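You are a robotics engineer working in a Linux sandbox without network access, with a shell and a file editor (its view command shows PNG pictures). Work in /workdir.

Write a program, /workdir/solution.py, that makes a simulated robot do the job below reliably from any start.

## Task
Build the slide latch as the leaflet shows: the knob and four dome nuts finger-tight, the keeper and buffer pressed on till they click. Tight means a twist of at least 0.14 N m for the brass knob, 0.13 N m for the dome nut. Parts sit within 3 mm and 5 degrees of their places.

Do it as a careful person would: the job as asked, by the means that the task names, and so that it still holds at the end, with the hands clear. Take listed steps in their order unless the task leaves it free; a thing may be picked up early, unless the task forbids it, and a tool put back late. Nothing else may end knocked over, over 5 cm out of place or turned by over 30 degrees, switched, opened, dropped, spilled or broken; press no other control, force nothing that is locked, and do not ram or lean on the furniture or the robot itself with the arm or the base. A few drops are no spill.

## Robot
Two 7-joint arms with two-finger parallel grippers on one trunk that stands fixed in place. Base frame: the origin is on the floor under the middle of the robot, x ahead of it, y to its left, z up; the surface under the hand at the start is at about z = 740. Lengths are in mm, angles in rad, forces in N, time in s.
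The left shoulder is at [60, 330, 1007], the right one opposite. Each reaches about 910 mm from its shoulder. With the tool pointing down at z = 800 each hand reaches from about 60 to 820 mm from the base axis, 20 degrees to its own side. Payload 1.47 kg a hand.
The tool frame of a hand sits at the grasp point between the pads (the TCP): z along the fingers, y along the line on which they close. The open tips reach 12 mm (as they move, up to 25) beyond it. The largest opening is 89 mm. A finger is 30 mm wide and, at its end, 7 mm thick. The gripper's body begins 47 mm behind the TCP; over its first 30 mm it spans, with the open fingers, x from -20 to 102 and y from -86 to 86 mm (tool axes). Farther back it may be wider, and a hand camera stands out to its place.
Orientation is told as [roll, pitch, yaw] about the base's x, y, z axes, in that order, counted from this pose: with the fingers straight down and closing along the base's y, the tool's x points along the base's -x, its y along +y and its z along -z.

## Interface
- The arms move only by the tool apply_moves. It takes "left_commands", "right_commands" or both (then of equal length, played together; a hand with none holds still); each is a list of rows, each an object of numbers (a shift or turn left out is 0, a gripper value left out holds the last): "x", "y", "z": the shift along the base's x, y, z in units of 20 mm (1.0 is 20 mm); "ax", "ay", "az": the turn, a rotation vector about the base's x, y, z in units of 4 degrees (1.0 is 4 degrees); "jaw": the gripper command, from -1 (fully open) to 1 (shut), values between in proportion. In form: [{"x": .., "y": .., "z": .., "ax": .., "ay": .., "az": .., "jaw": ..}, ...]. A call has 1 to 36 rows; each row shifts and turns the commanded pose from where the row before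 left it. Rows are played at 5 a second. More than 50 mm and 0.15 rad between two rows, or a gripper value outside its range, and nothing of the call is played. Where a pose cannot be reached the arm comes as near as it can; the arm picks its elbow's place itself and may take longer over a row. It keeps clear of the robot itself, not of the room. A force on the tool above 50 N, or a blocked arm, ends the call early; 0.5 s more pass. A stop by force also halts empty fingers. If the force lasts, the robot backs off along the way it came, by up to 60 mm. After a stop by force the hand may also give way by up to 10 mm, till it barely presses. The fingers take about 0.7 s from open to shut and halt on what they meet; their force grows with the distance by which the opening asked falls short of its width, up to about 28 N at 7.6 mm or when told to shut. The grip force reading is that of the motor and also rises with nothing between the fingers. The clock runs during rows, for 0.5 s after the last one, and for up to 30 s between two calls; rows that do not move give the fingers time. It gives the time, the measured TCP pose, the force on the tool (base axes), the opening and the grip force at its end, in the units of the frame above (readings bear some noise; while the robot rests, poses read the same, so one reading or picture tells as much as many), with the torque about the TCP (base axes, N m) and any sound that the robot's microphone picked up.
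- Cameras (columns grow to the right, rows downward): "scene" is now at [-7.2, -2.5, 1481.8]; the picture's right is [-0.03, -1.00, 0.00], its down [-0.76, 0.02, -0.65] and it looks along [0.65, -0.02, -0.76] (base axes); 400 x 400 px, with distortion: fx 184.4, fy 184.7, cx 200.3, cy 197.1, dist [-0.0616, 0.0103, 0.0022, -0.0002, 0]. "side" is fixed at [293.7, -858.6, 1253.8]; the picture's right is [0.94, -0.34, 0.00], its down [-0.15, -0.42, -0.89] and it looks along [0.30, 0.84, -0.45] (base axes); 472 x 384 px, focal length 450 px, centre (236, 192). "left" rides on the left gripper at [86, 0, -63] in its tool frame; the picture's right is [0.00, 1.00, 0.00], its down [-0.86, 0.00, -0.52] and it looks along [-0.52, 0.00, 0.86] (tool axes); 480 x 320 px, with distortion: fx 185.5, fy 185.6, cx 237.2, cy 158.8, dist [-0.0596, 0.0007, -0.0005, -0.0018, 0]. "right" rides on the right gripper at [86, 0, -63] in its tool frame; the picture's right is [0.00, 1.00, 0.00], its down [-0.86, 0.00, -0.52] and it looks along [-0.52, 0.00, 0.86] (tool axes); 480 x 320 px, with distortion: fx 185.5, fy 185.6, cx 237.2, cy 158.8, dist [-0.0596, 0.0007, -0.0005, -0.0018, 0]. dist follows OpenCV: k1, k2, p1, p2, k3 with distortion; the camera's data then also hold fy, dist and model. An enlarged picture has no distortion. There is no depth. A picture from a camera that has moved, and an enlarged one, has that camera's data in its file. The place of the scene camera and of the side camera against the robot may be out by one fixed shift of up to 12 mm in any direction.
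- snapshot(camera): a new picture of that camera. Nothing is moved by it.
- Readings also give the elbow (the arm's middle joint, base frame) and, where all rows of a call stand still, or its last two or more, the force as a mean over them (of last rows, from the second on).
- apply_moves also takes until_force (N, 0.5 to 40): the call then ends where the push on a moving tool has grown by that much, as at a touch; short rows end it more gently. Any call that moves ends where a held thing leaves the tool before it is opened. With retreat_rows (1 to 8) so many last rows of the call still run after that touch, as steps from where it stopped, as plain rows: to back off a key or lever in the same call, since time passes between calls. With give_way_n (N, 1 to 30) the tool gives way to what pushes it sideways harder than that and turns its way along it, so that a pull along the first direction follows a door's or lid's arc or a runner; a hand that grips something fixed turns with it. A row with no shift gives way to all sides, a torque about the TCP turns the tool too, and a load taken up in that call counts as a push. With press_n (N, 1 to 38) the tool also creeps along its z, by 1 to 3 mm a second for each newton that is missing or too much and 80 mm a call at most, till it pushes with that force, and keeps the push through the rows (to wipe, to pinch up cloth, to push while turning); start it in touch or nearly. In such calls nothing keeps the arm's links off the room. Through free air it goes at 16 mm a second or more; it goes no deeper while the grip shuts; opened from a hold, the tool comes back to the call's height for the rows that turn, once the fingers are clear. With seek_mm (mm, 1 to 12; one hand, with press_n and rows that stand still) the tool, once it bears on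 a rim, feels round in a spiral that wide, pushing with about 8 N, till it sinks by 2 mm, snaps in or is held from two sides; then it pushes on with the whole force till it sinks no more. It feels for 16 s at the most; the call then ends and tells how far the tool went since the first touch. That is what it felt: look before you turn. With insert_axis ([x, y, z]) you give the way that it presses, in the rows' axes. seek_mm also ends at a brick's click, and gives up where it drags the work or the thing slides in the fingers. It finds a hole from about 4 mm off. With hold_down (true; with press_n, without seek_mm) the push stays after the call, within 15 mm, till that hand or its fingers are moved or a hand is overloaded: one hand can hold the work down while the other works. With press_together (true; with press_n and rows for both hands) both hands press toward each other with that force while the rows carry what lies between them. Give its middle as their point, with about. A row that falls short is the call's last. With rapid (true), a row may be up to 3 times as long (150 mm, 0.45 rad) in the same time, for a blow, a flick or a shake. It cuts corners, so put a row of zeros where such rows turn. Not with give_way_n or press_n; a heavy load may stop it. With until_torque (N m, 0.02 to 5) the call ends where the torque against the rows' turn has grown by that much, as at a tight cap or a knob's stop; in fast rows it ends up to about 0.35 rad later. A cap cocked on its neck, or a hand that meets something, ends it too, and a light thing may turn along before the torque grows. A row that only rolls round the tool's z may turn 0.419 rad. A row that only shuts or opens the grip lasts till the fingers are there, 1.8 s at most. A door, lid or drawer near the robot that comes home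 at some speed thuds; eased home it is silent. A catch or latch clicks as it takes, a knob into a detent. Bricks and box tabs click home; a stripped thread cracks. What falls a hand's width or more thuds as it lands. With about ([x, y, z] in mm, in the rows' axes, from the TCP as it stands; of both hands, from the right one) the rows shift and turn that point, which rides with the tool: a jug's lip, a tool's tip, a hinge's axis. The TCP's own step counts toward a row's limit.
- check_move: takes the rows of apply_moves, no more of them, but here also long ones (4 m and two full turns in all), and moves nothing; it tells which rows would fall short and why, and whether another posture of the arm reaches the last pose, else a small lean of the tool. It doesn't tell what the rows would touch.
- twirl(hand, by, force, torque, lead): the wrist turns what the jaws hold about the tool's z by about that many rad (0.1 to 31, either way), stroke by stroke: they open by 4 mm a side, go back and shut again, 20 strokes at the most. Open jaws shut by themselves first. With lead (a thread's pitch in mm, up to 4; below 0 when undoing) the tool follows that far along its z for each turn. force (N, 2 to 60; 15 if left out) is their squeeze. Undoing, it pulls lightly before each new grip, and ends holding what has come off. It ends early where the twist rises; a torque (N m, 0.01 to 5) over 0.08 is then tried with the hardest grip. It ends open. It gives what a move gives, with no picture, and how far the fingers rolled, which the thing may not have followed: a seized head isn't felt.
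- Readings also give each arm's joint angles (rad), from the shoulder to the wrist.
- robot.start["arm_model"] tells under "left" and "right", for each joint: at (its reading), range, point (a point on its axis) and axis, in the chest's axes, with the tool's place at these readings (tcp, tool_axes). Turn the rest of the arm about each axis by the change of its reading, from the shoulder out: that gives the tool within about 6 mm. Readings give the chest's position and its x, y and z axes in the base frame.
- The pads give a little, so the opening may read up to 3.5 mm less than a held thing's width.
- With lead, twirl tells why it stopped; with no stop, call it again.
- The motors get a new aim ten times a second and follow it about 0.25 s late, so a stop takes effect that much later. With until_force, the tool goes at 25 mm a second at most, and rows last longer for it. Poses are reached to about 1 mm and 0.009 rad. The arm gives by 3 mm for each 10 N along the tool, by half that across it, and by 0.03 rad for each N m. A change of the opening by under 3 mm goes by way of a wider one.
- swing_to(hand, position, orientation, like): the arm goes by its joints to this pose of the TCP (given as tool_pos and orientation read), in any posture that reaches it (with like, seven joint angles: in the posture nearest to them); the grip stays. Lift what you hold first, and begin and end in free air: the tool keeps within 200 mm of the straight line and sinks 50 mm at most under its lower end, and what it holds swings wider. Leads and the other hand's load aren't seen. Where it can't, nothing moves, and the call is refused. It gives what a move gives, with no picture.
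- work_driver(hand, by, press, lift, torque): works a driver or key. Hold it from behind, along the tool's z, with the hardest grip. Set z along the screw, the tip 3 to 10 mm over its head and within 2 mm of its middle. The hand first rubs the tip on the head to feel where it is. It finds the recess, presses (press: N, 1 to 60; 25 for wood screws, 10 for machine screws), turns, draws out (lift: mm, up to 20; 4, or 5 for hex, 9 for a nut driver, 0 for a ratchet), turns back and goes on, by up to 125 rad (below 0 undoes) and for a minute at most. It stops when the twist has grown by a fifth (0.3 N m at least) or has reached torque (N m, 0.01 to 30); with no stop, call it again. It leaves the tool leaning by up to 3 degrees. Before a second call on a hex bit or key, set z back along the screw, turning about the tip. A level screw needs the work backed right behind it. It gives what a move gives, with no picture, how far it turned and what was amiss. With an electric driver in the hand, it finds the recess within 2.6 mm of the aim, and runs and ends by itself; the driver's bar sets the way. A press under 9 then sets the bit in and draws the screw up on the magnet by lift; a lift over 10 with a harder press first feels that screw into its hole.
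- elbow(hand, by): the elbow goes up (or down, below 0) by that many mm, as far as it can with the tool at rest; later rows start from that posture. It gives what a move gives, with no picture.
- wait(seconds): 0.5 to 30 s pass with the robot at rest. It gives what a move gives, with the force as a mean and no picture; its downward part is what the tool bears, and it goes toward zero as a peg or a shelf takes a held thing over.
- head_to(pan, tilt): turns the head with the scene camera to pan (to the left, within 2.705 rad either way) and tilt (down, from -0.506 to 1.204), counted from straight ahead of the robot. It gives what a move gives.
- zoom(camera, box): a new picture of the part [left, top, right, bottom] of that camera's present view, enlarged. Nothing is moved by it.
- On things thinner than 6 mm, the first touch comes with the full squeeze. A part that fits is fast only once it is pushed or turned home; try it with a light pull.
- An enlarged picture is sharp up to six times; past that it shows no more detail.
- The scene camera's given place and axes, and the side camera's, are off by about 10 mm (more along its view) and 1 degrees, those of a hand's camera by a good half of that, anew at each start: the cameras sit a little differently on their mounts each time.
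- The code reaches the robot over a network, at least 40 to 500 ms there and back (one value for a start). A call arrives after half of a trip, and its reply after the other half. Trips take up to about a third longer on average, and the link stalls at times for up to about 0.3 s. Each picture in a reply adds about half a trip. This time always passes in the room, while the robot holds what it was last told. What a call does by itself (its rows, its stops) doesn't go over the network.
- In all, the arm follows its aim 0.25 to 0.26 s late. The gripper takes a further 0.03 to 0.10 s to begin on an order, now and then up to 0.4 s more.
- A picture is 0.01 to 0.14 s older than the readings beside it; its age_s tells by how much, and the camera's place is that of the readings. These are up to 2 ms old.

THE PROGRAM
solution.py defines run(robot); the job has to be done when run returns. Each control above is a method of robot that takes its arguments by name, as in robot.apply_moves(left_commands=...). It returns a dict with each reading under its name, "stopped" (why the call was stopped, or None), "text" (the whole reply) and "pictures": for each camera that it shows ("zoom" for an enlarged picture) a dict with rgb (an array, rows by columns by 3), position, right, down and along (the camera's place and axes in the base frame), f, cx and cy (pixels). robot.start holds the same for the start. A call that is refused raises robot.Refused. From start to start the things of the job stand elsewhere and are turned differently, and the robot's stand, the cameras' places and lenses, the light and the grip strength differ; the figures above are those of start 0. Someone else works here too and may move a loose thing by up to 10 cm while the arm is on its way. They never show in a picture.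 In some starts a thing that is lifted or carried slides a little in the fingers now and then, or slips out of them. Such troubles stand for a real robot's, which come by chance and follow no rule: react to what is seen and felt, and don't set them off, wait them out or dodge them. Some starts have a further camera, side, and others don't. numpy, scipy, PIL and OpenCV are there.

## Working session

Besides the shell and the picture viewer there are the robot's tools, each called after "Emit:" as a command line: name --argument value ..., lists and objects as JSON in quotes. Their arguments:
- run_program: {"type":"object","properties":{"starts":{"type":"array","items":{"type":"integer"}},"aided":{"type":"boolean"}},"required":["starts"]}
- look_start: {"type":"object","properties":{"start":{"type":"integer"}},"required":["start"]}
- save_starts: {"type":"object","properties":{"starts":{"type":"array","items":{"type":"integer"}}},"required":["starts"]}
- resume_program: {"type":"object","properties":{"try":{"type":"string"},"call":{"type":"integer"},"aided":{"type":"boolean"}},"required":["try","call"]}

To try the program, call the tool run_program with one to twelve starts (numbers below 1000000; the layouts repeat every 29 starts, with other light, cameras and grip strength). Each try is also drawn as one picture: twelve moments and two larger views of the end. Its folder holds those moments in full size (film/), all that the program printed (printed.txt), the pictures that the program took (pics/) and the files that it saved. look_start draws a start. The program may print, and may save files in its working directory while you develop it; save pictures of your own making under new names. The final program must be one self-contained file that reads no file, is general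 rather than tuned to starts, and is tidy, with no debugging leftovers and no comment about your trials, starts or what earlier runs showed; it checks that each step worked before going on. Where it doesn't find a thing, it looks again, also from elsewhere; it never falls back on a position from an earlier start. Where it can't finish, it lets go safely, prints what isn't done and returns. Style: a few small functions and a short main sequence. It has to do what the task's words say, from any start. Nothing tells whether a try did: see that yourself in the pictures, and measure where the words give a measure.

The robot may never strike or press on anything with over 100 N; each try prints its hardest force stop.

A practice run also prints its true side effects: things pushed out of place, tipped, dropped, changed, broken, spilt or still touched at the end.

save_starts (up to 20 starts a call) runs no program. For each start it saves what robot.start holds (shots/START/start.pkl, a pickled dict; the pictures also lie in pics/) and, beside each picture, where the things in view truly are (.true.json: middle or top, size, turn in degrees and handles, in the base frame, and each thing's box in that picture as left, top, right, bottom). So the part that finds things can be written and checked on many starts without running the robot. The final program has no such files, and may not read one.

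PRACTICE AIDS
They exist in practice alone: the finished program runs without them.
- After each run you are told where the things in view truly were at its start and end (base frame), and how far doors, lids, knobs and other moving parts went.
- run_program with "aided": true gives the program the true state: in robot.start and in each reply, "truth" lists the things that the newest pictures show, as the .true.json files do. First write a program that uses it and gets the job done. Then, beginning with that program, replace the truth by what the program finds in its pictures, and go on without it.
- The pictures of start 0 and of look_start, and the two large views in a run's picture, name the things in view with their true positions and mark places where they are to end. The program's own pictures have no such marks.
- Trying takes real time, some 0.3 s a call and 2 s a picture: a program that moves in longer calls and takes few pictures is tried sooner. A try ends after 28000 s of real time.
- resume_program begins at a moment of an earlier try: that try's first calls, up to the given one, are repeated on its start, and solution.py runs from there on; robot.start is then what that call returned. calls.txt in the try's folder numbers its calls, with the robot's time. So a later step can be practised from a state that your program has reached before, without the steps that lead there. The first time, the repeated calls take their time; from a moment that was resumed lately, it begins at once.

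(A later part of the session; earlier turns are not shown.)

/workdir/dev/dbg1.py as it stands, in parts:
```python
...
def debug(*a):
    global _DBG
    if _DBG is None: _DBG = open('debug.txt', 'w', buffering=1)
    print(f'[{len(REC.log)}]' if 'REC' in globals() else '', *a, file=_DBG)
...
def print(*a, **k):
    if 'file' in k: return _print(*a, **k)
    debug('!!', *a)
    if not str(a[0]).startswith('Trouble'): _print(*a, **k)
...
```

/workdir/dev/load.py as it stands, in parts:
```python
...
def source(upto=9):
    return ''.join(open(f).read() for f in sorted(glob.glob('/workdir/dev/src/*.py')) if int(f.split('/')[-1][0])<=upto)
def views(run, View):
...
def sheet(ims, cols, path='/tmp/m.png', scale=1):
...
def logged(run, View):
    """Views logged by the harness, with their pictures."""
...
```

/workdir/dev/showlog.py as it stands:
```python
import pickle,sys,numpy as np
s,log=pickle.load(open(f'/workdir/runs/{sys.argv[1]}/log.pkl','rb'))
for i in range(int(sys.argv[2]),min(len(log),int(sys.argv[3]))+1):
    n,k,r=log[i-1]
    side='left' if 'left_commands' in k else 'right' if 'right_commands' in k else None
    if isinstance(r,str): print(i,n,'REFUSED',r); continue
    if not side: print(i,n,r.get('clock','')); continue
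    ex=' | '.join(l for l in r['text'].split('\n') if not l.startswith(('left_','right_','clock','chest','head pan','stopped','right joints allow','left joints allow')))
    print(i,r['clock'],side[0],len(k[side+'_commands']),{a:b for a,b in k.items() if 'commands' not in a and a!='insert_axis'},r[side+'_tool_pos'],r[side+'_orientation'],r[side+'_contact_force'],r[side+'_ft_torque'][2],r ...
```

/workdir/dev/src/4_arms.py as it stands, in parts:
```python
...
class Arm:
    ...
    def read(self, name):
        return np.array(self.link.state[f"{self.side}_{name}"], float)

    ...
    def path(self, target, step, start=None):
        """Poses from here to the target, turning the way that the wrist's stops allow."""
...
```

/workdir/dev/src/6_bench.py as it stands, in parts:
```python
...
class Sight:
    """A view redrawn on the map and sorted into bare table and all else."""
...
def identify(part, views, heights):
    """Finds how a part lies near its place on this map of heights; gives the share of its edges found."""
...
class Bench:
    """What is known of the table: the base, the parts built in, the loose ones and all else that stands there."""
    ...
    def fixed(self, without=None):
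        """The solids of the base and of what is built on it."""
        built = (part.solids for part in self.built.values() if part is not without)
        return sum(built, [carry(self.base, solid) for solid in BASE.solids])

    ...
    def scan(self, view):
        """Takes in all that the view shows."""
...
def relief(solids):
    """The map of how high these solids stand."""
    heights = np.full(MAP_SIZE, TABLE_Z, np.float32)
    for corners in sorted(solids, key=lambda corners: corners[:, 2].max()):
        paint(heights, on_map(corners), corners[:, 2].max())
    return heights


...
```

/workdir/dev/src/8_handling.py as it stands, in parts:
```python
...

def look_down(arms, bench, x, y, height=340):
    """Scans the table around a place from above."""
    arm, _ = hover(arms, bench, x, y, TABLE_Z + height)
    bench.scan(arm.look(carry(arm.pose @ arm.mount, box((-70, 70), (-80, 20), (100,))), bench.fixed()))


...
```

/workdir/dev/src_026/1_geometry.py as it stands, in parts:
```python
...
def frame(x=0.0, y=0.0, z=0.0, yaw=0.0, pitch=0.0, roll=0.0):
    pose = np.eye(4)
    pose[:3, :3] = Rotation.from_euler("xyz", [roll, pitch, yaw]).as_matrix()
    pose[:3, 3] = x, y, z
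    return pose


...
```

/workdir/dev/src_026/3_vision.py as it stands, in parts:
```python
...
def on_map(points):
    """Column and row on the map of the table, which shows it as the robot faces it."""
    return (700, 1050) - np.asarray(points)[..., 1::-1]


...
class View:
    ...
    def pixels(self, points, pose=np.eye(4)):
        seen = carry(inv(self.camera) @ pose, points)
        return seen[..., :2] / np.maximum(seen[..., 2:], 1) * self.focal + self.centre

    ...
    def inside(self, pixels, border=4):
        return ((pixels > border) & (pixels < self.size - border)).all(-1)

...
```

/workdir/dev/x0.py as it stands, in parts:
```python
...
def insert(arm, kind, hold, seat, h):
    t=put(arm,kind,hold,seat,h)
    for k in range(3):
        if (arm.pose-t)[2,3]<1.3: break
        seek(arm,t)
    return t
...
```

```bash
cd /workdir; cat > dev/brief.sh <<'E'
#!/bin/bash
grep -E "INJECT|!!|examined|truth|aside|closed.* [0-9.]+ (0\.[3-9]|1\.)|changes \[\[|in place|round [2-9]" runs/$1/debug.txt | cut -c1-150 | head -${2:-70}
E
chmod +x dev/brief.sh; for s in 58 61; do echo == $s; dev/brief.sh 028_start$s; done
```

```text
== 58
[106]   closed 23.9 24 0.3 0.3
[143] INJECT slide bar [638. -45. 820.] lean -0.15
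[145] !! Trouble: the right hand did not get where it should (the held thing left the tool).
[145] STEP 2 slide bar round 2 t 235.5
[165]   examined slide bar 0.57 [549.64 -17.85 746.48] tilt 159
[165]     truth [547.0, -15.0, 748.0] tilt 141 yaw 54.0 guess [570.  11. 748.] 108s
[216] !! Trouble: no slide bar is to be seen.
[216] STEP 2 slide bar round 3 t 386.5
[277] !! Trouble: no slide bar is to be seen.
[277] STEP 2 slide bar round 4 t 498.0
[351]   examined slide bar 0.4 [551.32 -14.84 745.92] tilt 6
[351]     truth [547.0, -15.0, 748.0] tilt 141 yaw 54.0 guess [554.  -3. 748.] 91s
[351] !! Trouble: no slide bar is to be seen.
[351] STEP 2 slide bar round 5 t 627.2
[370]   examined slide bar 0.67 [552.1  -18.55 752.19] tilt 176
[370]     truth [547.0, -15.0, 748.0] tilt 141 yaw 54.0 guess [549. -16. 748.] 122s
[380]   aside [500.   -39.96] drop -1.1 tilt 180 180 hand 0.04
[381] !! Trouble: the slide bar has left the fingers.
[381] STEP 2 slide bar round 6 t 781.7
[398]   examined slide bar 0.81 [496.36 -37.97 750.44] tilt 90
[398]     truth [496.0, -38.0, 751.0] tilt 90 yaw 45.0 guess [497. -41. 748.] 72s
[398] !! Trouble: no hand can get at the slide bar.
[398] STEP 2 slide bar round 7 t 809.7
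[415]   examined slide bar 0.84 [496.27 -37.9  749.99] tilt 90
[415]     truth [496.0, -38.0, 751.0] tilt 90 yaw 45.0 guess [496. -38. 750.] 53s
[415] !! Trouble: no hand can get at the slide bar.
[415] STEP 2 slide bar round 8 t 869.0
[435]   examined slide bar 0.89 [495.91 -37.98 749.87] tilt 90
[435]     truth [496.0, -38.0, 751.0] tilt 90 yaw 45.0 guess [496. -38. 750.] 47s
[435] !! Trouble: no hand can get at the slide bar.
[435] STEP 2 slide bar round 9 t 939.9
[456]   examined slide bar 0.87 [495.95 -38.04 750.12] tilt 90
[456]     truth [496.0, -38.0, 751.0] tilt 90 yaw 45.0 guess [496. -38. 750.] 51s
[456] !! Trouble: no hand can get at the slide bar.
[475]   examined slide bar 0.85 [496.19 -38.02 749.97] tilt 90
[475]     truth [496.0, -38.0, 751.0] tilt 90 yaw 45.0 guess [496. -38. 750.] 35s
[475] !! Trouble: no hand can get at the slide bar.
[496]   examined slide bar 0.86 [496.21 -38.02 750.63] tilt 90
[496]     truth [496.0, -38.0, 751.0] tilt 90 yaw 45.0 guess [496. -38. 750.] 29s
[496] !! Trouble: no hand can get at the slide bar.
[517]   examined slide bar 0.81 [496.07 -38.03 750.12] tilt 90
[517]     truth [496.0, -38.0, 751.0] tilt 90 yaw 45.0 guess [496. -38. 751.] 28s
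[517] !! Trouble: no hand can get at the slide bar.
[523] !! RESULT ['slide bar', 'guide', 'guide', 'dome nut', 'dome nut', 'dome nut', 'dome nut', 'knob', 'buffer', 'keeper'] t 1239.7
[526] !! Stopped, since the slide bar could not be fitted. Not fitted: slide bar, guide, guide, dome nut, dome nut, dome nut, dome nut, knob, buffer, 
[526] !! calls 526 pictures 132 real s 1562
== 61
[103] INJECT liner [ 491. -109.  825.] lean 0.9
[105] !! Trouble: the right hand did not get where it should (the held thing left the tool).
[105] STEP 1 liner round 2 t 188.6
[124]   examined liner 0.94 [419.27 -99.03 747.03] tilt 1
[124]     truth [419.0, -99.0, 748.0] tilt 0 yaw 125.0 guess [420. -99. 748.] 34s
[136]   aside [395.1  -40.02] drop -1.0 tilt 0 0 hand 0.01
[140] STEP 1 liner round 3 t 275.2
[155]   examined liner 0.92 [395.2  -40.88 747.21] tilt 0
[155]     truth [395.0, -41.0, 748.0] tilt 0 yaw -90.0 guess [395. -40. 748.] 43s
[250] INJECT guide [537. -92. 822.] lean 0.0
[252] !! Trouble: the right hand did not get where it should (the held thing left the tool).
[252] STEP 4 guide round 2 t 478.4
[259]   changes [[546. -91. 787.]]
[268]   examined guide 0.43 [ 569.56 -129.19  809.35] tilt 3
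[268]     truth [542.0, -93.0, 793.0] tilt 14 yaw -80.0 guess [546. -91. 786.] 111s
[329]   examined guide 0.44 [ 575.43 -116.04  787.92] tilt 13
[329]     truth [542.0, -93.0, 793.0] tilt 14 yaw -80.0 guess [ 602. -102.  751.] 82s
[329] !! Trouble: no guide is to be seen.
[329] STEP 4 guide round 3 t 654.9
[338]   changes [[546. -91. 787.]]
[347]   examined guide 0.91 [542.21 -92.68 793.19] tilt 14
[347]     truth [542.0, -93.0, 793.0] tilt 14 yaw -80.0 guess [546. -91. 786.] 116s
[355]   aside [395.1  -40.02] drop -4.0 tilt 0 0 hand 0.01
[359] STEP 4 guide round 4 t 777.3
[374]   examined guide 0.93 [395.36 -38.39 750.55] tilt 1
[374]     truth [395.0, -39.0, 751.0] tilt 0 yaw 0.0 guess [395. -40. 751.] 75s
[540]   closed 16.5 17 0.36 0.36
[545] INJECT dome nut [622.  -7. 803.] lean 0.5
[547] !! Trouble: the right hand did not get where it should (the held thing left the tool).
[547] STEP 7 dome nut round 2 t 1185.9
[565]   examined dome nut 0.91 [ 264.3  -271.13  749.37] tilt 2
[565]     truth [264.0, -271.0, 749.0] tilt 0 yaw -40.0 guess [ 265. -271.  749.] 18s
[676] !! Trouble: no dome nut is to be seen.
[676] STEP 8 dome nut round 2 t 1439.5
[679] !! Trouble: the left hand did not get where it should (out of reach).
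[679] STEP 8 dome nut round 3 t 1445.2
[682] !! Trouble: the left hand did not get where it should (out of reach).
[682] STEP 8 dome nut round 4 t 1448.5
[685] !! Trouble: the left hand did not get where it should (out of reach).
[685] STEP 8 dome nut round 5 t 1451.7
[688] !! Trouble: the left hand did not get where it should (out of reach).
[688] STEP 8 dome nut round 6 t 1454.9
[691] !! Trouble: the left hand did not get where it should (out of reach).
[691] STEP 8 dome nut round 7 t 1458.1
[694] !! Trouble: the left hand did not get where it should (out of reach).
[694] STEP 8 dome nut round 8 t 1461.3
[697] !! Trouble: the left hand did not get where it should (out of reach).
[697] STEP 8 dome nut round 9 t 1464.5
[700] !! Trouble: the left hand did not get where it should (out of reach).
[703] !! Trouble: the left hand did not get where it should (out of reach).
[706] !! Trouble: the left hand did not get where it should (out of reach).
[709] !! Trouble: the left hand did not get where it should (out of reach).
[715] !! RESULT ['dome nut', 'knob', 'buffer', 'keeper'] t 1487.6
[717] !! Stopped, since the dome nut could not be fitted. Not fitted: dome nut, knob, buffer, keeper.
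[717] !! calls 717 pictures 141 real s 1714
```

```bash
cd /workdir; for s in 59 60; do echo == $s; dev/brief.sh 028_start$s 90; done; sed -n '/INJECT dome/,/round 3 t 1445/p' runs/028_start61/debug.txt | grep -v "stroke\|creep" | cut -c1-250 | head -50; python3 dev/showlog.py 028_start61 674 680 | cut -c1-400
```

```text
== 59
[74] INJECT liner [679.   2. 821.] lean -0.45
[76] !! Trouble: the left hand did not get where it should (the held thing left the tool).
[76] STEP 0 liner round 2 t 143.5
[86]   changes [[679.   0. 787.]]
[96]   examined liner 0.98 [678.64   4.15 781.89] tilt 0
[96]     truth [679.0, 4.0, 783.0] tilt 0 yaw -97.0 guess [679.   0. 783.] 36s
[134]   examined liner 0.94 [ 601.25 -123.07  747.17] tilt 0
[134]     truth [601.0, -123.0, 748.0] tilt 0 yaw 74.0 guess [ 601. -123.  748.] 36s
[146]   aside [520.   -60.04] drop -4.0 tilt 0 0 hand 0.0
[147] INJECT liner [564. -78. 770.] lean 0.0
[149] !! Trouble: the right hand did not get where it should (the held thing left the tool).
[149] STEP 1 liner round 2 t 313.6
[167]   examined liner 0.9 [ 561.17 -100.26  747.67] tilt 0
[167]     truth [561.0, -100.0, 748.0] tilt 0 yaw 144.0 guess [ 561. -100.  748.] 33s
[177]   closed 24.0 24 0.3 0.3
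[210] INJECT slide bar [561.  38. 778.] lean 0.0
[212] !! Trouble: the right hand did not get where it should (the held thing left the tool).
[212] STEP 2 slide bar round 2 t 448.2
[232]   examined slide bar 0.93 [561.08  38.42 746.75] tilt 1
[232]     truth [561.0, 38.0, 748.0] tilt 0 yaw 41.0 guess [561.  38. 748.] 134s
[300]   aside [520.   -40.04] drop -4.0 tilt 0 0 hand 0.12
[303] INJECT guide [623.  40. 805.] lean 0.9
[305] !! Trouble: the left hand did not get where it should (the held thing left the tool).
[305] STEP 4 guide round 2 t 646.5
[325]   examined guide 0.96 [585.88 -17.49 750.96] tilt 180
[325]     truth [586.0, -17.0, 751.0] tilt 180 yaw 28.0 guess [586. -17. 751.] 84s
[331]   aside [512.22 -32.27] drop 0.8 tilt 90 104 hand 1.18
[335] STEP 4 guide round 3 t 751.0
[337] !! Trouble: swing_to was refused: it found no way there; nothing moved.
[337] STEP 4 guide round 4 t 756.2
[351]   examined guide 0.88 [518.12 -35.62 751.61] tilt 89
[351]     truth [518.0, -35.0, 752.0] tilt 90 yaw 135.0 guess [520. -40. 752.] 65s
[357]   closed 80.0 80 1.3 0.26
[357]   aside [520.   -40.04] drop 2.2 tilt 0 14 hand 1.05
[361] STEP 4 guide round 5 t 845.5
[375]   examined guide 0.95 [519.49 -36.61 750.5 ] tilt 0
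[375]     truth [520.0, -37.0, 751.0] tilt 0 yaw -91.0 guess [520. -40. 751.] 72s
[660]   in place slide bar 0.93 [ 0.65 -0.55  0.  ]
[675] INJECT knob [675. -80. 832.] lean 0.9
[677] !! Trouble: the right hand did not get where it should (the held thing left the tool).
[677] STEP 9 knob round 2 t 1510.1
[689]   in place slide bar 0.89 [ 0.72 -0.18  0.  ]
[698]   examined knob 0.9 [553.32 -63.64 753.7 ] tilt 87
[698]     truth [553.0, -64.0, 754.0] tilt 86 yaw 56.0 guess [563. -66. 760.] 20s
[705]   closed 29.3 30 1.5 0.02
[705]   aside [520.   -40.04] drop 2.0 tilt 0 14 hand 1.25
[709] STEP 9 knob round 3 t 1588.0
[719]   in place slide bar 0.9 [0.89 0.01 0.  ]
[728]   examined knob 0.92 [516.35 -42.07 759.9 ] tilt 0
[728]     truth [516.0, -42.0, 760.0] tilt 0 yaw 11.0 guess [520. -40. 759.] 24s
[786]   in place slide bar 0.88 [-0.12 -0.09  0.  ]
[805] INJECT buffer [633. 179. 762.] lean 0.0
[807] !! Trouble: the left hand did not get where it should (the held thing left the tool).
[807] STEP 10 buffer round 2 t 1794.3
[826]   examined buffer 0.86 [639.24 189.05 749.27] tilt 87
[826]     truth [639.0, 189.0, 750.0] tilt 88 yaw -13.0 guess [639. 188. 749.] 23s
[832]   closed 20.3 20 1.4 0.13
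[832]   aside [520.   -40.04] drop 1.0 tilt 0 14 hand 1.15
[837] STEP 10 buffer round 3 t 1875.7
[852]   examined buffer 0.94 [516.85 -37.93 749.11] tilt 0
[852]     truth [517.0, -38.0, 749.0] tilt 0 yaw -134.0 guess [520. -40. 749.] 28s
[894] INJECT keeper [ 748. -331.  759.] lean 0.0
[896] !! Trouble: the right hand did not get where it should (the held thing left the tool).
[896] STEP 11 keeper round 2 t 1994.4
[914]   examined keeper 0.79 [ 755.44 -342.63  750.49] tilt 2
[914]     truth [755.0, -343.0, 751.0] tilt 0 yaw 110.0 guess [ 756. -342.  751.] 32s
[949] !! RESULT ok t 2094.4
[951] !! calls 951 pictures 170 real s 2180
== 60
[140] INJECT slide bar [491. 216. 764.] lean 0.15
[142] !! Trouble: the left hand did not get where it should (the held thing left the tool).
[142] STEP 2 slide bar round 2 t 289.3
[161]   examined slide bar 0.82 [493.15 213.29 747.03] tilt 2
[161]     truth [493.0, 214.0, 748.0] tilt 0 yaw 99.0 guess [493. 214. 748.] 57s
[236] INJECT guide [709. 168. 792.] lean 0.0
[238] !! Trouble: the left hand did not get where it should (the held thing left the tool).
[238] STEP 4 guide round 2 t 515.8
[256]   examined guide 0.86 [685.14 182.6  751.73] tilt 90
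[256]     truth [685.0, 183.0, 752.0] tilt 90 yaw 16.0 guess [686. 182. 751.] 75s
[261]   closed 80.0 80 1.1 0.47
[261]   aside [520.   -15.07] drop 1.5 tilt 0 0 hand 1.1
[265] STEP 4 guide round 3 t 613.6
[283]   examined guide 0.93 [518.72 -18.2  751.04] tilt 0
[283]     truth [519.0, -18.0, 751.0] tilt 0 yaw 136.0 guess [520. -15. 751.] 42s
[393] !! Trouble: the right hand did not get where it should (stopped in row 7 (right hand): the held thing left the tool; the commanded pose is now t
[393] STEP 6 dome nut round 2 t 925.5
[413]   examined dome nut 0.85 [ 532.27 -286.74  750.06] tilt 1
[413]     truth [532.0, -287.0, 749.0] tilt 0 yaw 74.0 guess [ 534. -283.  749.] 39s
[492]   examined dome nut 0.82 [ 579.38 -131.41  749.65] tilt 1
[492]     truth [579.0, -131.0, 749.0] tilt 0 yaw -59.0 guess [ 579. -132.  749.] 33s
[559]   examined dome nut 0.85 [ 714.2  -314.91  749.7 ] tilt 1
[559]     truth [714.0, -315.0, 749.0] tilt 0 yaw -118.0 guess [ 715. -314.  749.] 30s
[572] INJECT dome nut [ 709. -298.  757.] lean -0.45
[574] !! Trouble: the right hand did not get where it should (the held thing left the tool).
[574] STEP 8 dome nut round 2 t 1385.3
[592]   examined dome nut 0.84 [ 708.57 -293.92  749.7 ] tilt 1
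[592]     truth [709.0, -294.0, 749.0] tilt 0 yaw -120.0 guess [ 710. -291.  749.] 23s
[661]   in place slide bar 0.79 [-0.17  0.9   0.  ]
[678] INJECT knob [735. -33. 813.] lean 0.5
[680] !! Trouble: the right hand did not get where it should (the held thing left the tool).
[680] STEP 9 knob round 2 t 1621.3
[690]   changes [[738. -32. 787.]]
[699]   examined knob 0.34 [751.72 -43.79 776.27] tilt 104
[699]     truth [800.0, -93.0, 754.0] tilt 86 yaw 70.0 guess [738. -32. 794.] 40s
[702]   in place slide bar 0.76 [-0.24  0.03  0.  ]
[711]   examined knob 0.91 [799.74 -92.95 753.71] tilt 88
[711]     truth [800.0, -93.0, 754.0] tilt 86 yaw 70.0 guess [804. -94. 759.] 24s
[721]   aside [520.   -15.07] drop -0.8 tilt 0 14 hand 0.75
[725] STEP 9 knob round 3 t 1766.5
[730]   changes [[592.  -5. 787.]]
[739]   examined knob 0.13 [602.95 -10.98 760.41] tilt 1
[739]     truth [521.0, -20.0, 760.0] tilt 0 yaw -34.0 guess [592.  -5. 794.] 27s
[742]   in place slide bar 0.77 [-0.19 -0.09  0.  ]
[751]   examined knob 0.98 [520.74 -19.78 760.18] tilt 0
[751]     truth [521.0, -20.0, 760.0] tilt 0 yaw -34.0 guess [520. -15. 759.] 25s
[810]   in place slide bar 0.59 [ 0.04 -0.15  0.  ]
[866] INJECT keeper [ 674. -139.  810.] lean 0.5
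[868] !! Trouble: the right hand did not get where it should (the held thing left the tool).
[868] STEP 11 keeper round 2 t 2096.6
[876]   changes [[ 657. -141.  787.]]
[885]   examined keeper 0.77 [ 653.86 -145.17  786.2 ] tilt 1
[885]     truth [654.0, -145.0, 786.0] tilt 0 yaw 84.0 guess [ 657. -141.  786.] 65s
[920] !! RESULT ok t 2216.5
[923] !! calls 923 pictures 164 real s 2163
[545] INJECT dome nut [622.  -7. 803.] lean 0.5
[547] !! Trouble: the right hand did not get where it should (the held thing left the tool).
[547] STEP 7 dome nut round 2 t 1185.9
[556]   changes []
[565]     ? rest 0.9 0.91 [ 264.3  -271.13  749.37] 2
[565]     ? rest 0.9 0.91 [ 264.29 -271.13  749.34] 1
[565]     ? rest 0.89 0.9 [ 264.28 -271.14  749.27] 1
[565]     ? rest 0.89 0.9 [ 264.28 -271.14  749.27] 1
[565]     ? rest 0.89 0.9 [ 264.28 -271.13  749.27] 0
[565]     ? rest 0.89 0.9 [ 264.28 -271.14  749.28] 0
[565]     ? rest 0.88 0.9 [ 264.28 -271.14  749.27] 0
[565]     ? rest 0.65 0.69 [ 265.1  -271.55  749.49] 88
[565]     ? rest 0.63 0.67 [ 265.21 -271.48  749.64] 88
[565]     ? rest 0.63 0.67 [ 265.16 -270.98  749.75] 92
[565]     ? rest 0.62 0.66 [ 264.62 -272.07  749.89] 91
[565]     ? rest 0.58 0.62 [ 264.46 -271.1   750.04] 175
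[565]   examined dome nut 0.91 [ 264.3  -271.13  749.37] tilt 2
[565]     truth [264.0, -271.0, 749.0] tilt 0 yaw -40.0 guess [ 265. -271.  749.] 18s
[569]   spot dome nut right [ 263.84 -271.21] 0.89 [-0.56  0.16] -0.0 tilt -0.24 cost 1.6
[572]   spot dome nut right [ 264.67 -271.04] 0.86 [0.83 0.17] -0.0 tilt -0.24 cost 1.6
[576]   closed 16.9 17 -0.24 0.24
[578]   taken 16.9 26.8 0.82 [-0.05 -0.03  0.59]
[581]   in hand 0.79 0.82 [ 0.11 -0.   -0.01] [ 0.   13.15 -0.03]
[586]   lower 4 [-0.13  0.01  7.14] [-0.6  0.6  0.3] []
[587]   turned [-0.13  0.01  7.03] [-1.3 -2.2  4. ]
[589]   pull True [0. 0. 0.] [-0.3  0.6 -0.5] []
[619]   tight after 4.63 turns
[622]   seen 0.88 [-0.17 -0.03 -0.06] [-0.11 -0.52 23.35]
[622] STEP 8 dome nut round 1 t 1343.0
[625]   changes []
[676] survey [('keeper', 359, 444), ('keeper', 411, 59), ('buffer', 440, -199), ('knob', 496, -291)]
[676] !! Trouble: no dome nut is to be seen.
[676] STEP 8 dome nut round 2 t 1439.5
[679] !! Trouble: the left hand did not get where it should (out of reach).
[679] STEP 8 dome nut round 3 t 1445.2
674 1438.5 l 6 {} [255.0, 301.8, 949.8] [0.005, 0.356, 3.14] [-1.1, -0.2, 1.0] 0.02 59.5  
675 wait 1439.5
676 zoom 
677 1442.8 l 1 {} [255.0, 301.9, 949.8] [0.004, 0.349, 3.14] [0.7, -0.9, 1.2] 0.01 69.5  
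678 1444.4 l 4 {} [205.3, 300.9, 960.0] [0.003, 0.353, 3.14] [0.0, 0.5, -0.1] 0.0 59.6  left hand out of reach, approached as far as the arm can: row 4 (row 4: the arm would meet the robot's body; short by 9.0 mm and 0.0 rad)
679 1445.2 l 1 {} [205.3, 300.9, 960.0] [0.003, 0.349, 3.14] [-1.4, -0.2, 0.2] -0.03 59.6  left hand out of reach, approached as far as the arm can: row 1 (row 1: the arm would meet the robot's body; short by 9.0 mm and 0.0 rad)
680 1446.3 l 1 {} [205.2, 300.8, 959.9] [-0.005, 0.351, 3.136] [0.2, 0.5, 0.4] -0.01 69.7  
```

View /workdir/runs/028_start61/film.png

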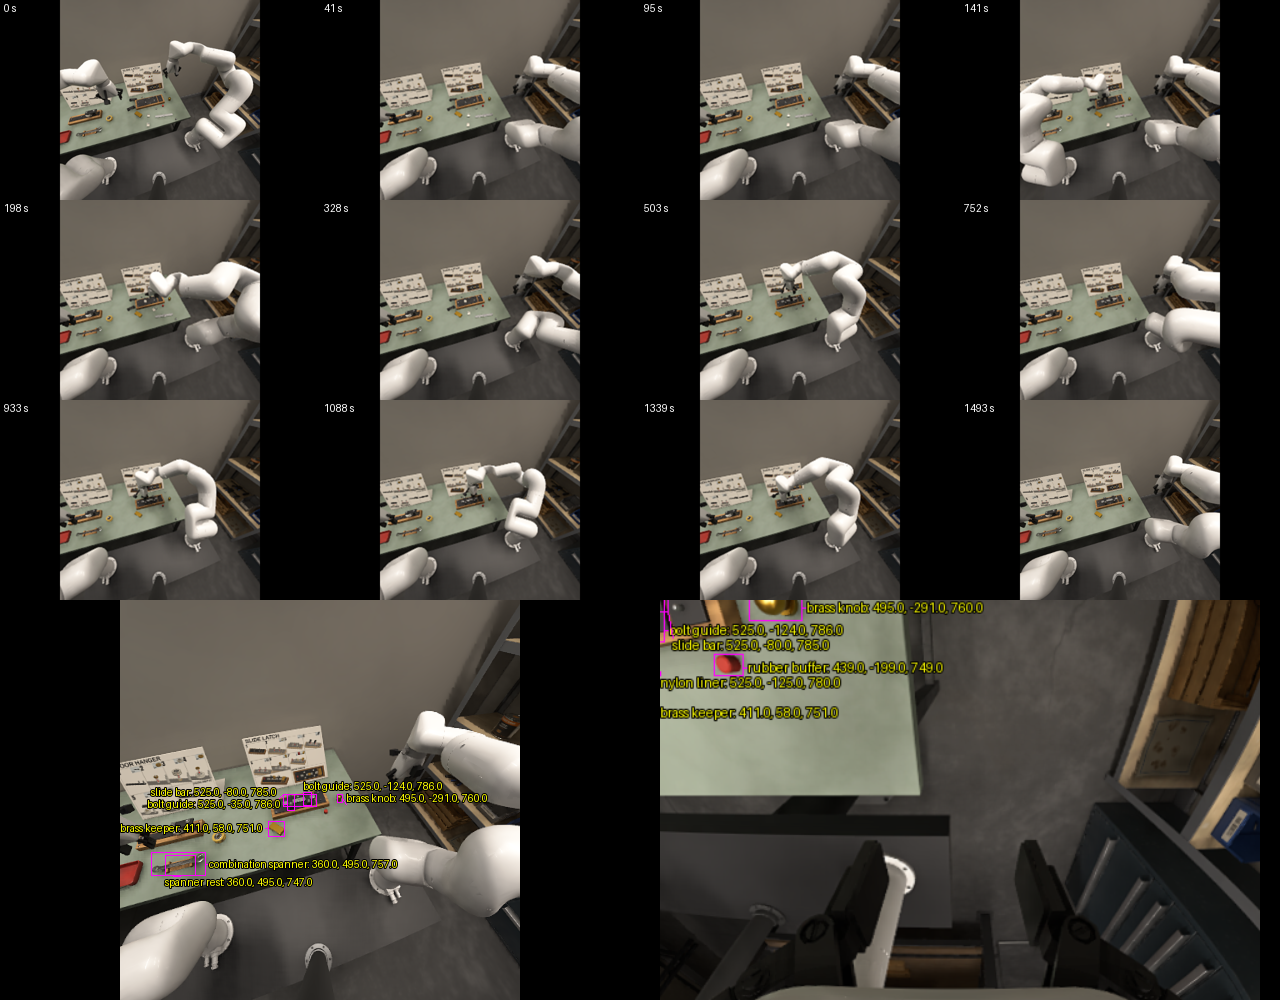

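```bash
cd /workdir; cat > dev/t_scan.py <<'E'
import sys; sys.path.insert(0,'/workdir/dev')
from load import *
exec(source(9)); debug=lambda *a:None
run=sys.argv[1]; pt=np.array(list(map(float,sys.argv[2].split(','))))
V=[v for v in logged(run,View) if v.meta['who']=='look_down']
B=Bench(V[0].meta['base']); ims=[]
for v in V:
    B.scan(v); s=Sight(v)
    c,r=on_map(pt).astype(int); w=(slice(max(r-90,0),r+90),slice(c-110,c+110))
    if s.frame[r,c] or v.inside(v.pixels(np.r_[pt,748])):
        a=np.clip(s.top.rgb,0,255)[w]
        m=np.dstack([B.clutter,s.odd,B.card]).astype(float)[w]*200+s.shown[w][...,None]*55
        im=np.vstack([a,m]).astype(np.uint8).copy(); cv2.putText(im,str(v.meta['n']),(3,12),0,0.45,(255,0,0),1); ims.append(im)
sheet(ims[:12],6)
E
python3 dev/t_scan.py 028_start61 657,63; python3 dev/showlog.py 028_start59 331 340 | cut -c1-300; python3 - <<'E'
import pickle
s,log=pickle.load(open('/workdir/runs/028_start59/log.pkl','rb'))
for i in range(333,341):
    r=log[i][2]
    if not isinstance(r,str): print(i+1,r.get('left_joint angles'),r.get('right_joint angles'))
E
```

```text
331 735.6 l 1 {} [574.4, -25.4, 757.5] [0.0, -0.138, 0.48] [-0.4, -2.6, 3.1] 0.01 79.9  
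332 745.7 l 27 {} [518.9, -35.5, 780.9] [0.004, 1.187, 2.36] [0.1, 0.3, -2.2] 0.01 79.9  
333 748.7 l 12 {'until_force': 4} [519.7, -36.9, 769.4] [0.005, 1.183, 2.365] [0.0, 0.0, 1.2] -0.02 79.9  
334 749.8 l 1 {} [519.6, -37.0, 768.1] [-0.011, 1.178, 2.349] [-0.3, -0.1, 0.8] 0.02 88.8  
335 751.0 l 3 {} [519.4, -37.5, 807.2] [-0.012, 1.178, 2.349] [0.4, 0.0, 1.1] -0.01 88.8  
336 756.2 l 18 {} [338.9, 478.2, 986.0] [0.0, 0.002, -3.138] [-0.3, 0.0, 0.8] 0.01 88.8  
337 swing_to REFUSED it found no way there; nothing moved
338 swing_to 761.2
339 765.9 r 18 {} [619.9, -81.6, 925.4] [-0.007, 0.351, 3.138] [0.3, -0.2, 0.2] 0.0 59.9  
340 766.8 r 1 {} [619.0, -80.1, 927.3] [0.002, 0.351, 3.141] [0.2, 0.1, -0.2] -0.02 59.9  
334 [-0.445, 1.726, 1.222, 2.279, 0.016, -1.086, -1.604] [-0.698, -0.557, 0.176, 2.487, 0.094, 1.203, -0.583]
335 [-0.449, 1.646, 1.302, 2.327, 0.129, -1.107, -1.611] [-0.698, -0.557, 0.176, 2.487, 0.094, 1.203, -0.583]
336 [-1.709, 0.951, 1.963, 2.115, 2.29, -1.534, -2.616] [-0.698, -0.557, 0.176, 2.487, 0.094, 1.203, -0.583]
338 [-0.147, -0.565, -0.291, 2.482, -0.166, 1.211, -0.337] [-0.698, -0.557, 0.176, 2.487, 0.094, 1.203, -0.583]
339 [-0.147, -0.564, -0.291, 2.48, -0.166, 1.211, -0.339] [-0.223, 0.417, 0.764, 1.845, -0.649, 0.757, 0.883]
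340 [-0.147, -0.564, -0.29, 2.48, -0.166, 1.211, -0.339] [-0.215, 0.415, 0.763, 1.84, -0.653, 0.77, 0.887]
341 [-0.147, -0.564, -0.29, 2.48, -0.166, 1.211, -0.339] [-0.215, 0.415, 0.763, 1.84, -0.653, 0.77, 0.887]
```

View /tmp/m.png

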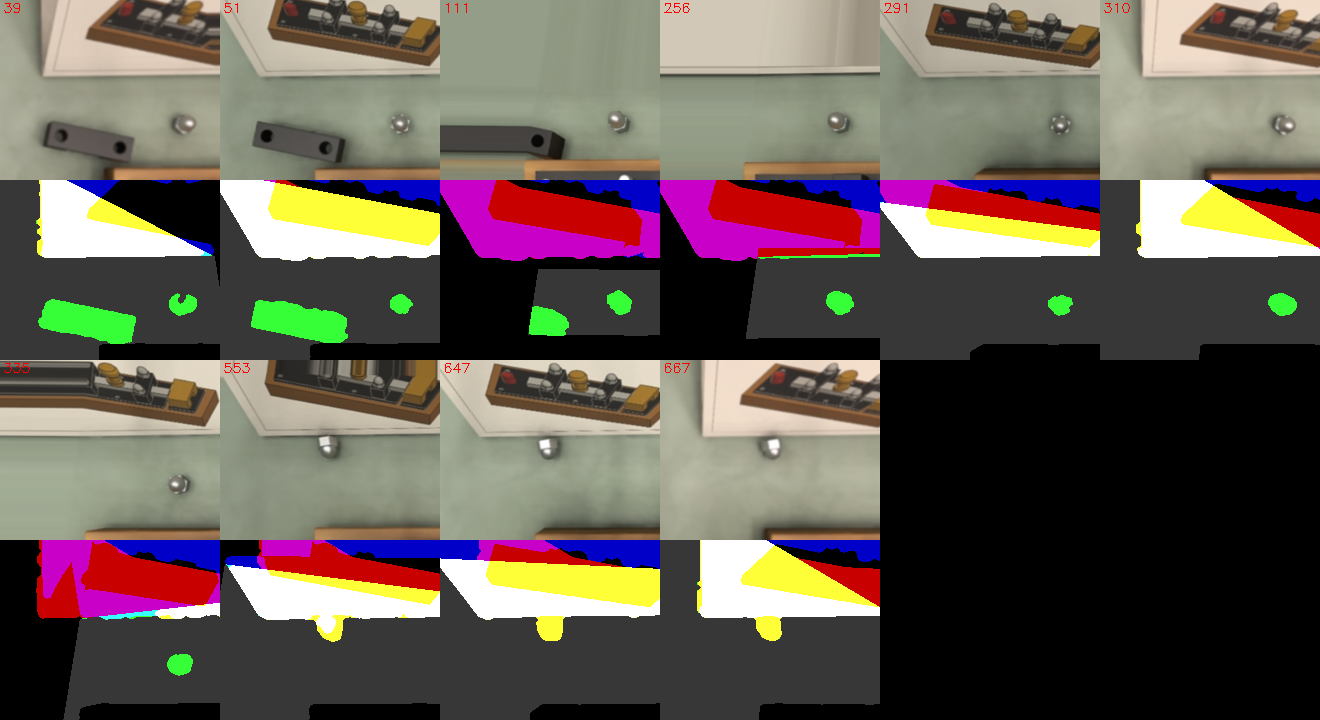

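```bash
cd /workdir; python3 dev/showlog.py 028_start58 375 383 | cut -c1-220; python3 - <<'E'
import pickle,glob,re
for d in sorted(glob.glob('/workdir/runs/02[5-8]*')):
    try: s,log=pickle.load(open(d+'/log.pkl','rb'))
    except Exception as e: continue
    ev=[]
    for i,(n,k,r) in enumerate(log):
        if not isinstance(r,str) and r.get('stopped') and 'left the' in r['stopped']:
            side='left' if 'left_commands' in k else 'right'
            w=[x[2][side+'_width'] for x in log[max(0,i-4):i] if not isinstance(x[2],str) and side+'_width' in x[2]][-1]
            ev.append((i+1,w,r[side+'_tool_pos']))
    if ev: print(d[14:],ev)
s,log=pickle.load(open('/workdir/runs/028_start59/log.pkl','rb'))
print('min elbow z',min((min(r['left_elbow'][2],r['right_elbow'][2]),r['left_elbow'],r['right_elbow']) for n,k,r in log if not isinstance(r,str) and 'left_elbow' in r))
E
cat > dev/events.py <<'E'
"""Examine events of injection runs, as offline test cases."""
import re, pickle, glob, os
def extract(run, G):
    from load import logged
    V=[v for v in logged(run,G['View']) if v.meta['who']=='look_around']
    lines=open(f'/workdir/runs/{run}/debug.txt').read().split('\n'); out=[]; step=0
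    for i,l in enumerate(lines):
        m=re.match(r'\[\d+\] STEP (\d+)',l)
        if m: step=int(m.group(1))
        m=re.match(r'\[(\d+)\]\s+truth \[(.*?)\] tilt (\d+) yaw (\S+)',l)
        if m:
            n=int(m.group(1)); vs=[v for v in V if n-9<v.meta['n']<=n and (v.meta['pose']==[w for w in V if w.meta['n']<=n][-1].meta['pose']).all()]
            out.append(dict(run=run,n=n,step=step,kind=vs[0].meta['kind'],guess=vs[0].meta['pose'],base=vs[0].meta['base'],centre=eval(m.group(2)),tilt=int(m.group(3)),yaw=float(m.group(4)),
                views=[(v.rgb.round().astype('uint8'),v.focal,v.centre,v.camera,v.screens) for v in vs]))
    os.makedirs('/workdir/dev/data',exist_ok=True)
    pickle.dump(out,open(f'/workdir/dev/data/{run}.pkl','wb')); return out
def cases(G, pattern='*'):
    import numpy as np
    K={k.name:k for k in G['KINDS']}
    for f in sorted(glob.glob(f'/workdir/dev/data/{pattern}.pkl')):
        for e in pickle.load(open(f,'rb')):
            B=G['Bench'](e['base'])
            for i in range(e['step']): B.built[i]=G['Part'](G['STEPS'][i][0],e['base']@G['STEPS'][i][1])
            yield e,B,G['Part'](K[e['kind']],e['guess']),[G['View'](v[0].astype(np.float32),*v[1:]) for v in e['views']]
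if __name__=='__main__':
    import sys; sys.path.insert(0,'/workdir/dev')
    from load import *
    exec(source(9))
    for d in sorted(glob.glob(f'/workdir/runs/{sys.argv[1]}*')): print(d,len(extract(d.split('/')[-1],globals())))
E
python3 dev/events.py 028; du -sh dev/data; cat > /tmp/p.py <<'E'
import sys; sys.path.insert(0,'/workdir/dev')
from load import *
from events import cases
exec(source(9)); debug=lambda *a:None
import cProfile,pstats
e,B,part,views=[c for c in cases(globals(),'028_start61') if c[0]['n']==268][0]
print([v.rgb.shape for v in views],[len(v.screens) for v in views])
cProfile.run("print(identify(part,views,relief(B.fixed())))",'/tmp/prof'); pstats.Stats('/tmp/prof').sort_stats('tottime').print_stats(8)
E
python3 /tmp/p.py | grep -v "^$" | cut -c1-130
```

```text
375 743.3 r 1 {} [553.1, -19.7, 810.0] [-0.075, 0.044, -2.201] [0.1, -0.3, -1.3] 0.01 38.4  
376 746.3 r 12 {'until_force': 5} [552.8, -18.7, 772.4] [-0.078, 0.033, -2.201] [-0.6, 0.2, 0.7] -0.03 38.4  
377 747.1 r 1 {} [554.0, -19.8, 772.4] [-0.075, 0.045, -2.201] [-0.4, 0.0, 0.0] 0.0 38.4  
378 747.9 r 1 {} [553.0, -20.8, 771.5] [-0.075, 0.045, -2.201] [1.0, -0.4, 0.8] 0.07 38.4  
379 748.7 r 1 {} [553.0, -19.6, 771.8] [-0.07, 0.038, -2.201] [0.0, 0.3, 0.0] -0.02 38.4  
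380 749.7 r 1 {} [551.9, -19.5, 772.2] [-0.071, 0.038, -2.201] [-0.9, 1.3, 0.8] -0.01 23.1  
381 781.7 r 7 {} [497.4, -39.5, 781.7] [0.0, 0.037, -2.354] [-1.4, 0.2, -2.9] -0.02 10.3  
382 782.7 r 1 {} [498.0, -40.3, 781.8] [0.0, 0.037, -2.352] [-0.7, 0.2, 1.0] 0.01 20.2  
383 785.9 r 10 {} [444.6, -34.3, 951.6] [0.0, 0.347, 3.138] [-0.5, -0.6, 0.6] -0.01 60.1  
025_start1 [(249, 16.8, [700.6, -31.7, 856.5])]
025_start10 [(111, 23.9, [573.8, -123.4, 854.4]), (182, 24.1, [553.9, 52.3, 842.8])]
025_start11 [(336, 0.0, [495.1, 10.6, 783.1]), (369, 16.7, [597.5, 59.5, 854.6]), (389, 17.2, [602.0, -74.0, 844.7])]
025_start12 [(190, 17.1, [519.8, 70.9, 819.8])]
025_start13 [(194, 17.1, [705.4, 10.7, 863.8])]
025_start2 [(319, 16.6, [703.8, -71.0, 860.9])]
025_start3 [(470, 0.0, [525.7, -81.6, 862.5])]
025_start4 [(447, 29.6, [629.1, -28.9, 870.3])]
025_start7 [(237, 24.2, [651.8, 49.4, 822.4]), (312, 17.0, [757.8, -81.6, 864.6])]
025_start9 [(225, 16.9, [707.4, 16.1, 864.9])]
026_start29 [(254, 17.0, [526.2, -275.8, 803.8])]
026_start30 [(574, 29.7, [605.6, -158.2, 866.5])]
026_start32 [(75, 0.0, [525.6, -34.8, 818.0])]
026_start33 [(186, 23.8, [627.7, 187.0, 818.4])]
026_start35 [(199, 24.0, [538.7, 144.6, 819.1])]
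026_start38 [(179, 24.1, [614.6, 137.2, 833.1])]
026_start43 [(197, 24.2, [532.6, -28.6, 860.5])]
027_start58 [(149, 23.8, [536.7, 149.8, 811.2])]
027_start59 [(240, 80.2, [733.7, 86.7, 817.4])]
027_start63 [(430, 34.1, [418.6, -80.7, 820.7])]
027_start66 [(293, 17.0, [532.1, -174.2, 847.1]), (314, 16.7, [452.6, -54.2, 814.1])]
027_start67 [(339, 17.1, [672.3, -67.7, 859.1])]
027_start69 [(411, 29.7, [448.7, -76.3, 812.1])]
027_start70 [(124, 22.0, [585.4, -16.8, 849.9])]
028_start60 [(393, 17.2, [577.2, -225.4, 808.3])]
min elbow z (918.9, [331.8, 418.1, 918.9], [-18.8, -251.5, 1284.6])
/workdir/runs/028_start58 10
/workdir/runs/028_start59 12
/workdir/runs/028_start60 12
/workdir/runs/028_start61 7
58M	dev/data
[(320, 480, 3), (320, 480, 3), (320, 480, 3)] [43, 43, 43]
0.4248318076133728
Tue Dec 22 13:37:37 2026    /tmp/prof
         5104158 function calls (5088606 primitive calls) in 92.827 seconds
   Ordered by: internal time
   List reduced from 212 to 8 due to restriction <8>
   ncalls  tottime  percall  cumtime  percall filename:lineno(function)
    12978   45.711    0.004   63.497    0.005 <string>:369(hidden)
   646180   18.268    0.000   18.268    0.000 {method 'reduce' of 'numpy.ufunc' objects}
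     4959   14.766    0.003   67.126    0.014 <string>:475(scores)
    37280    3.410    0.000    3.429    0.000 <string>:44(carry)
    27945    1.375    0.000    5.777    0.000 <string>:394(pixels)
     6489    1.118    0.000   68.097    0.010 <string>:432(contour)
      189    0.809    0.004    6.105    0.032 <string>:467(matcher)
     6750    0.800    0.000    0.800    0.000 {remap}
```

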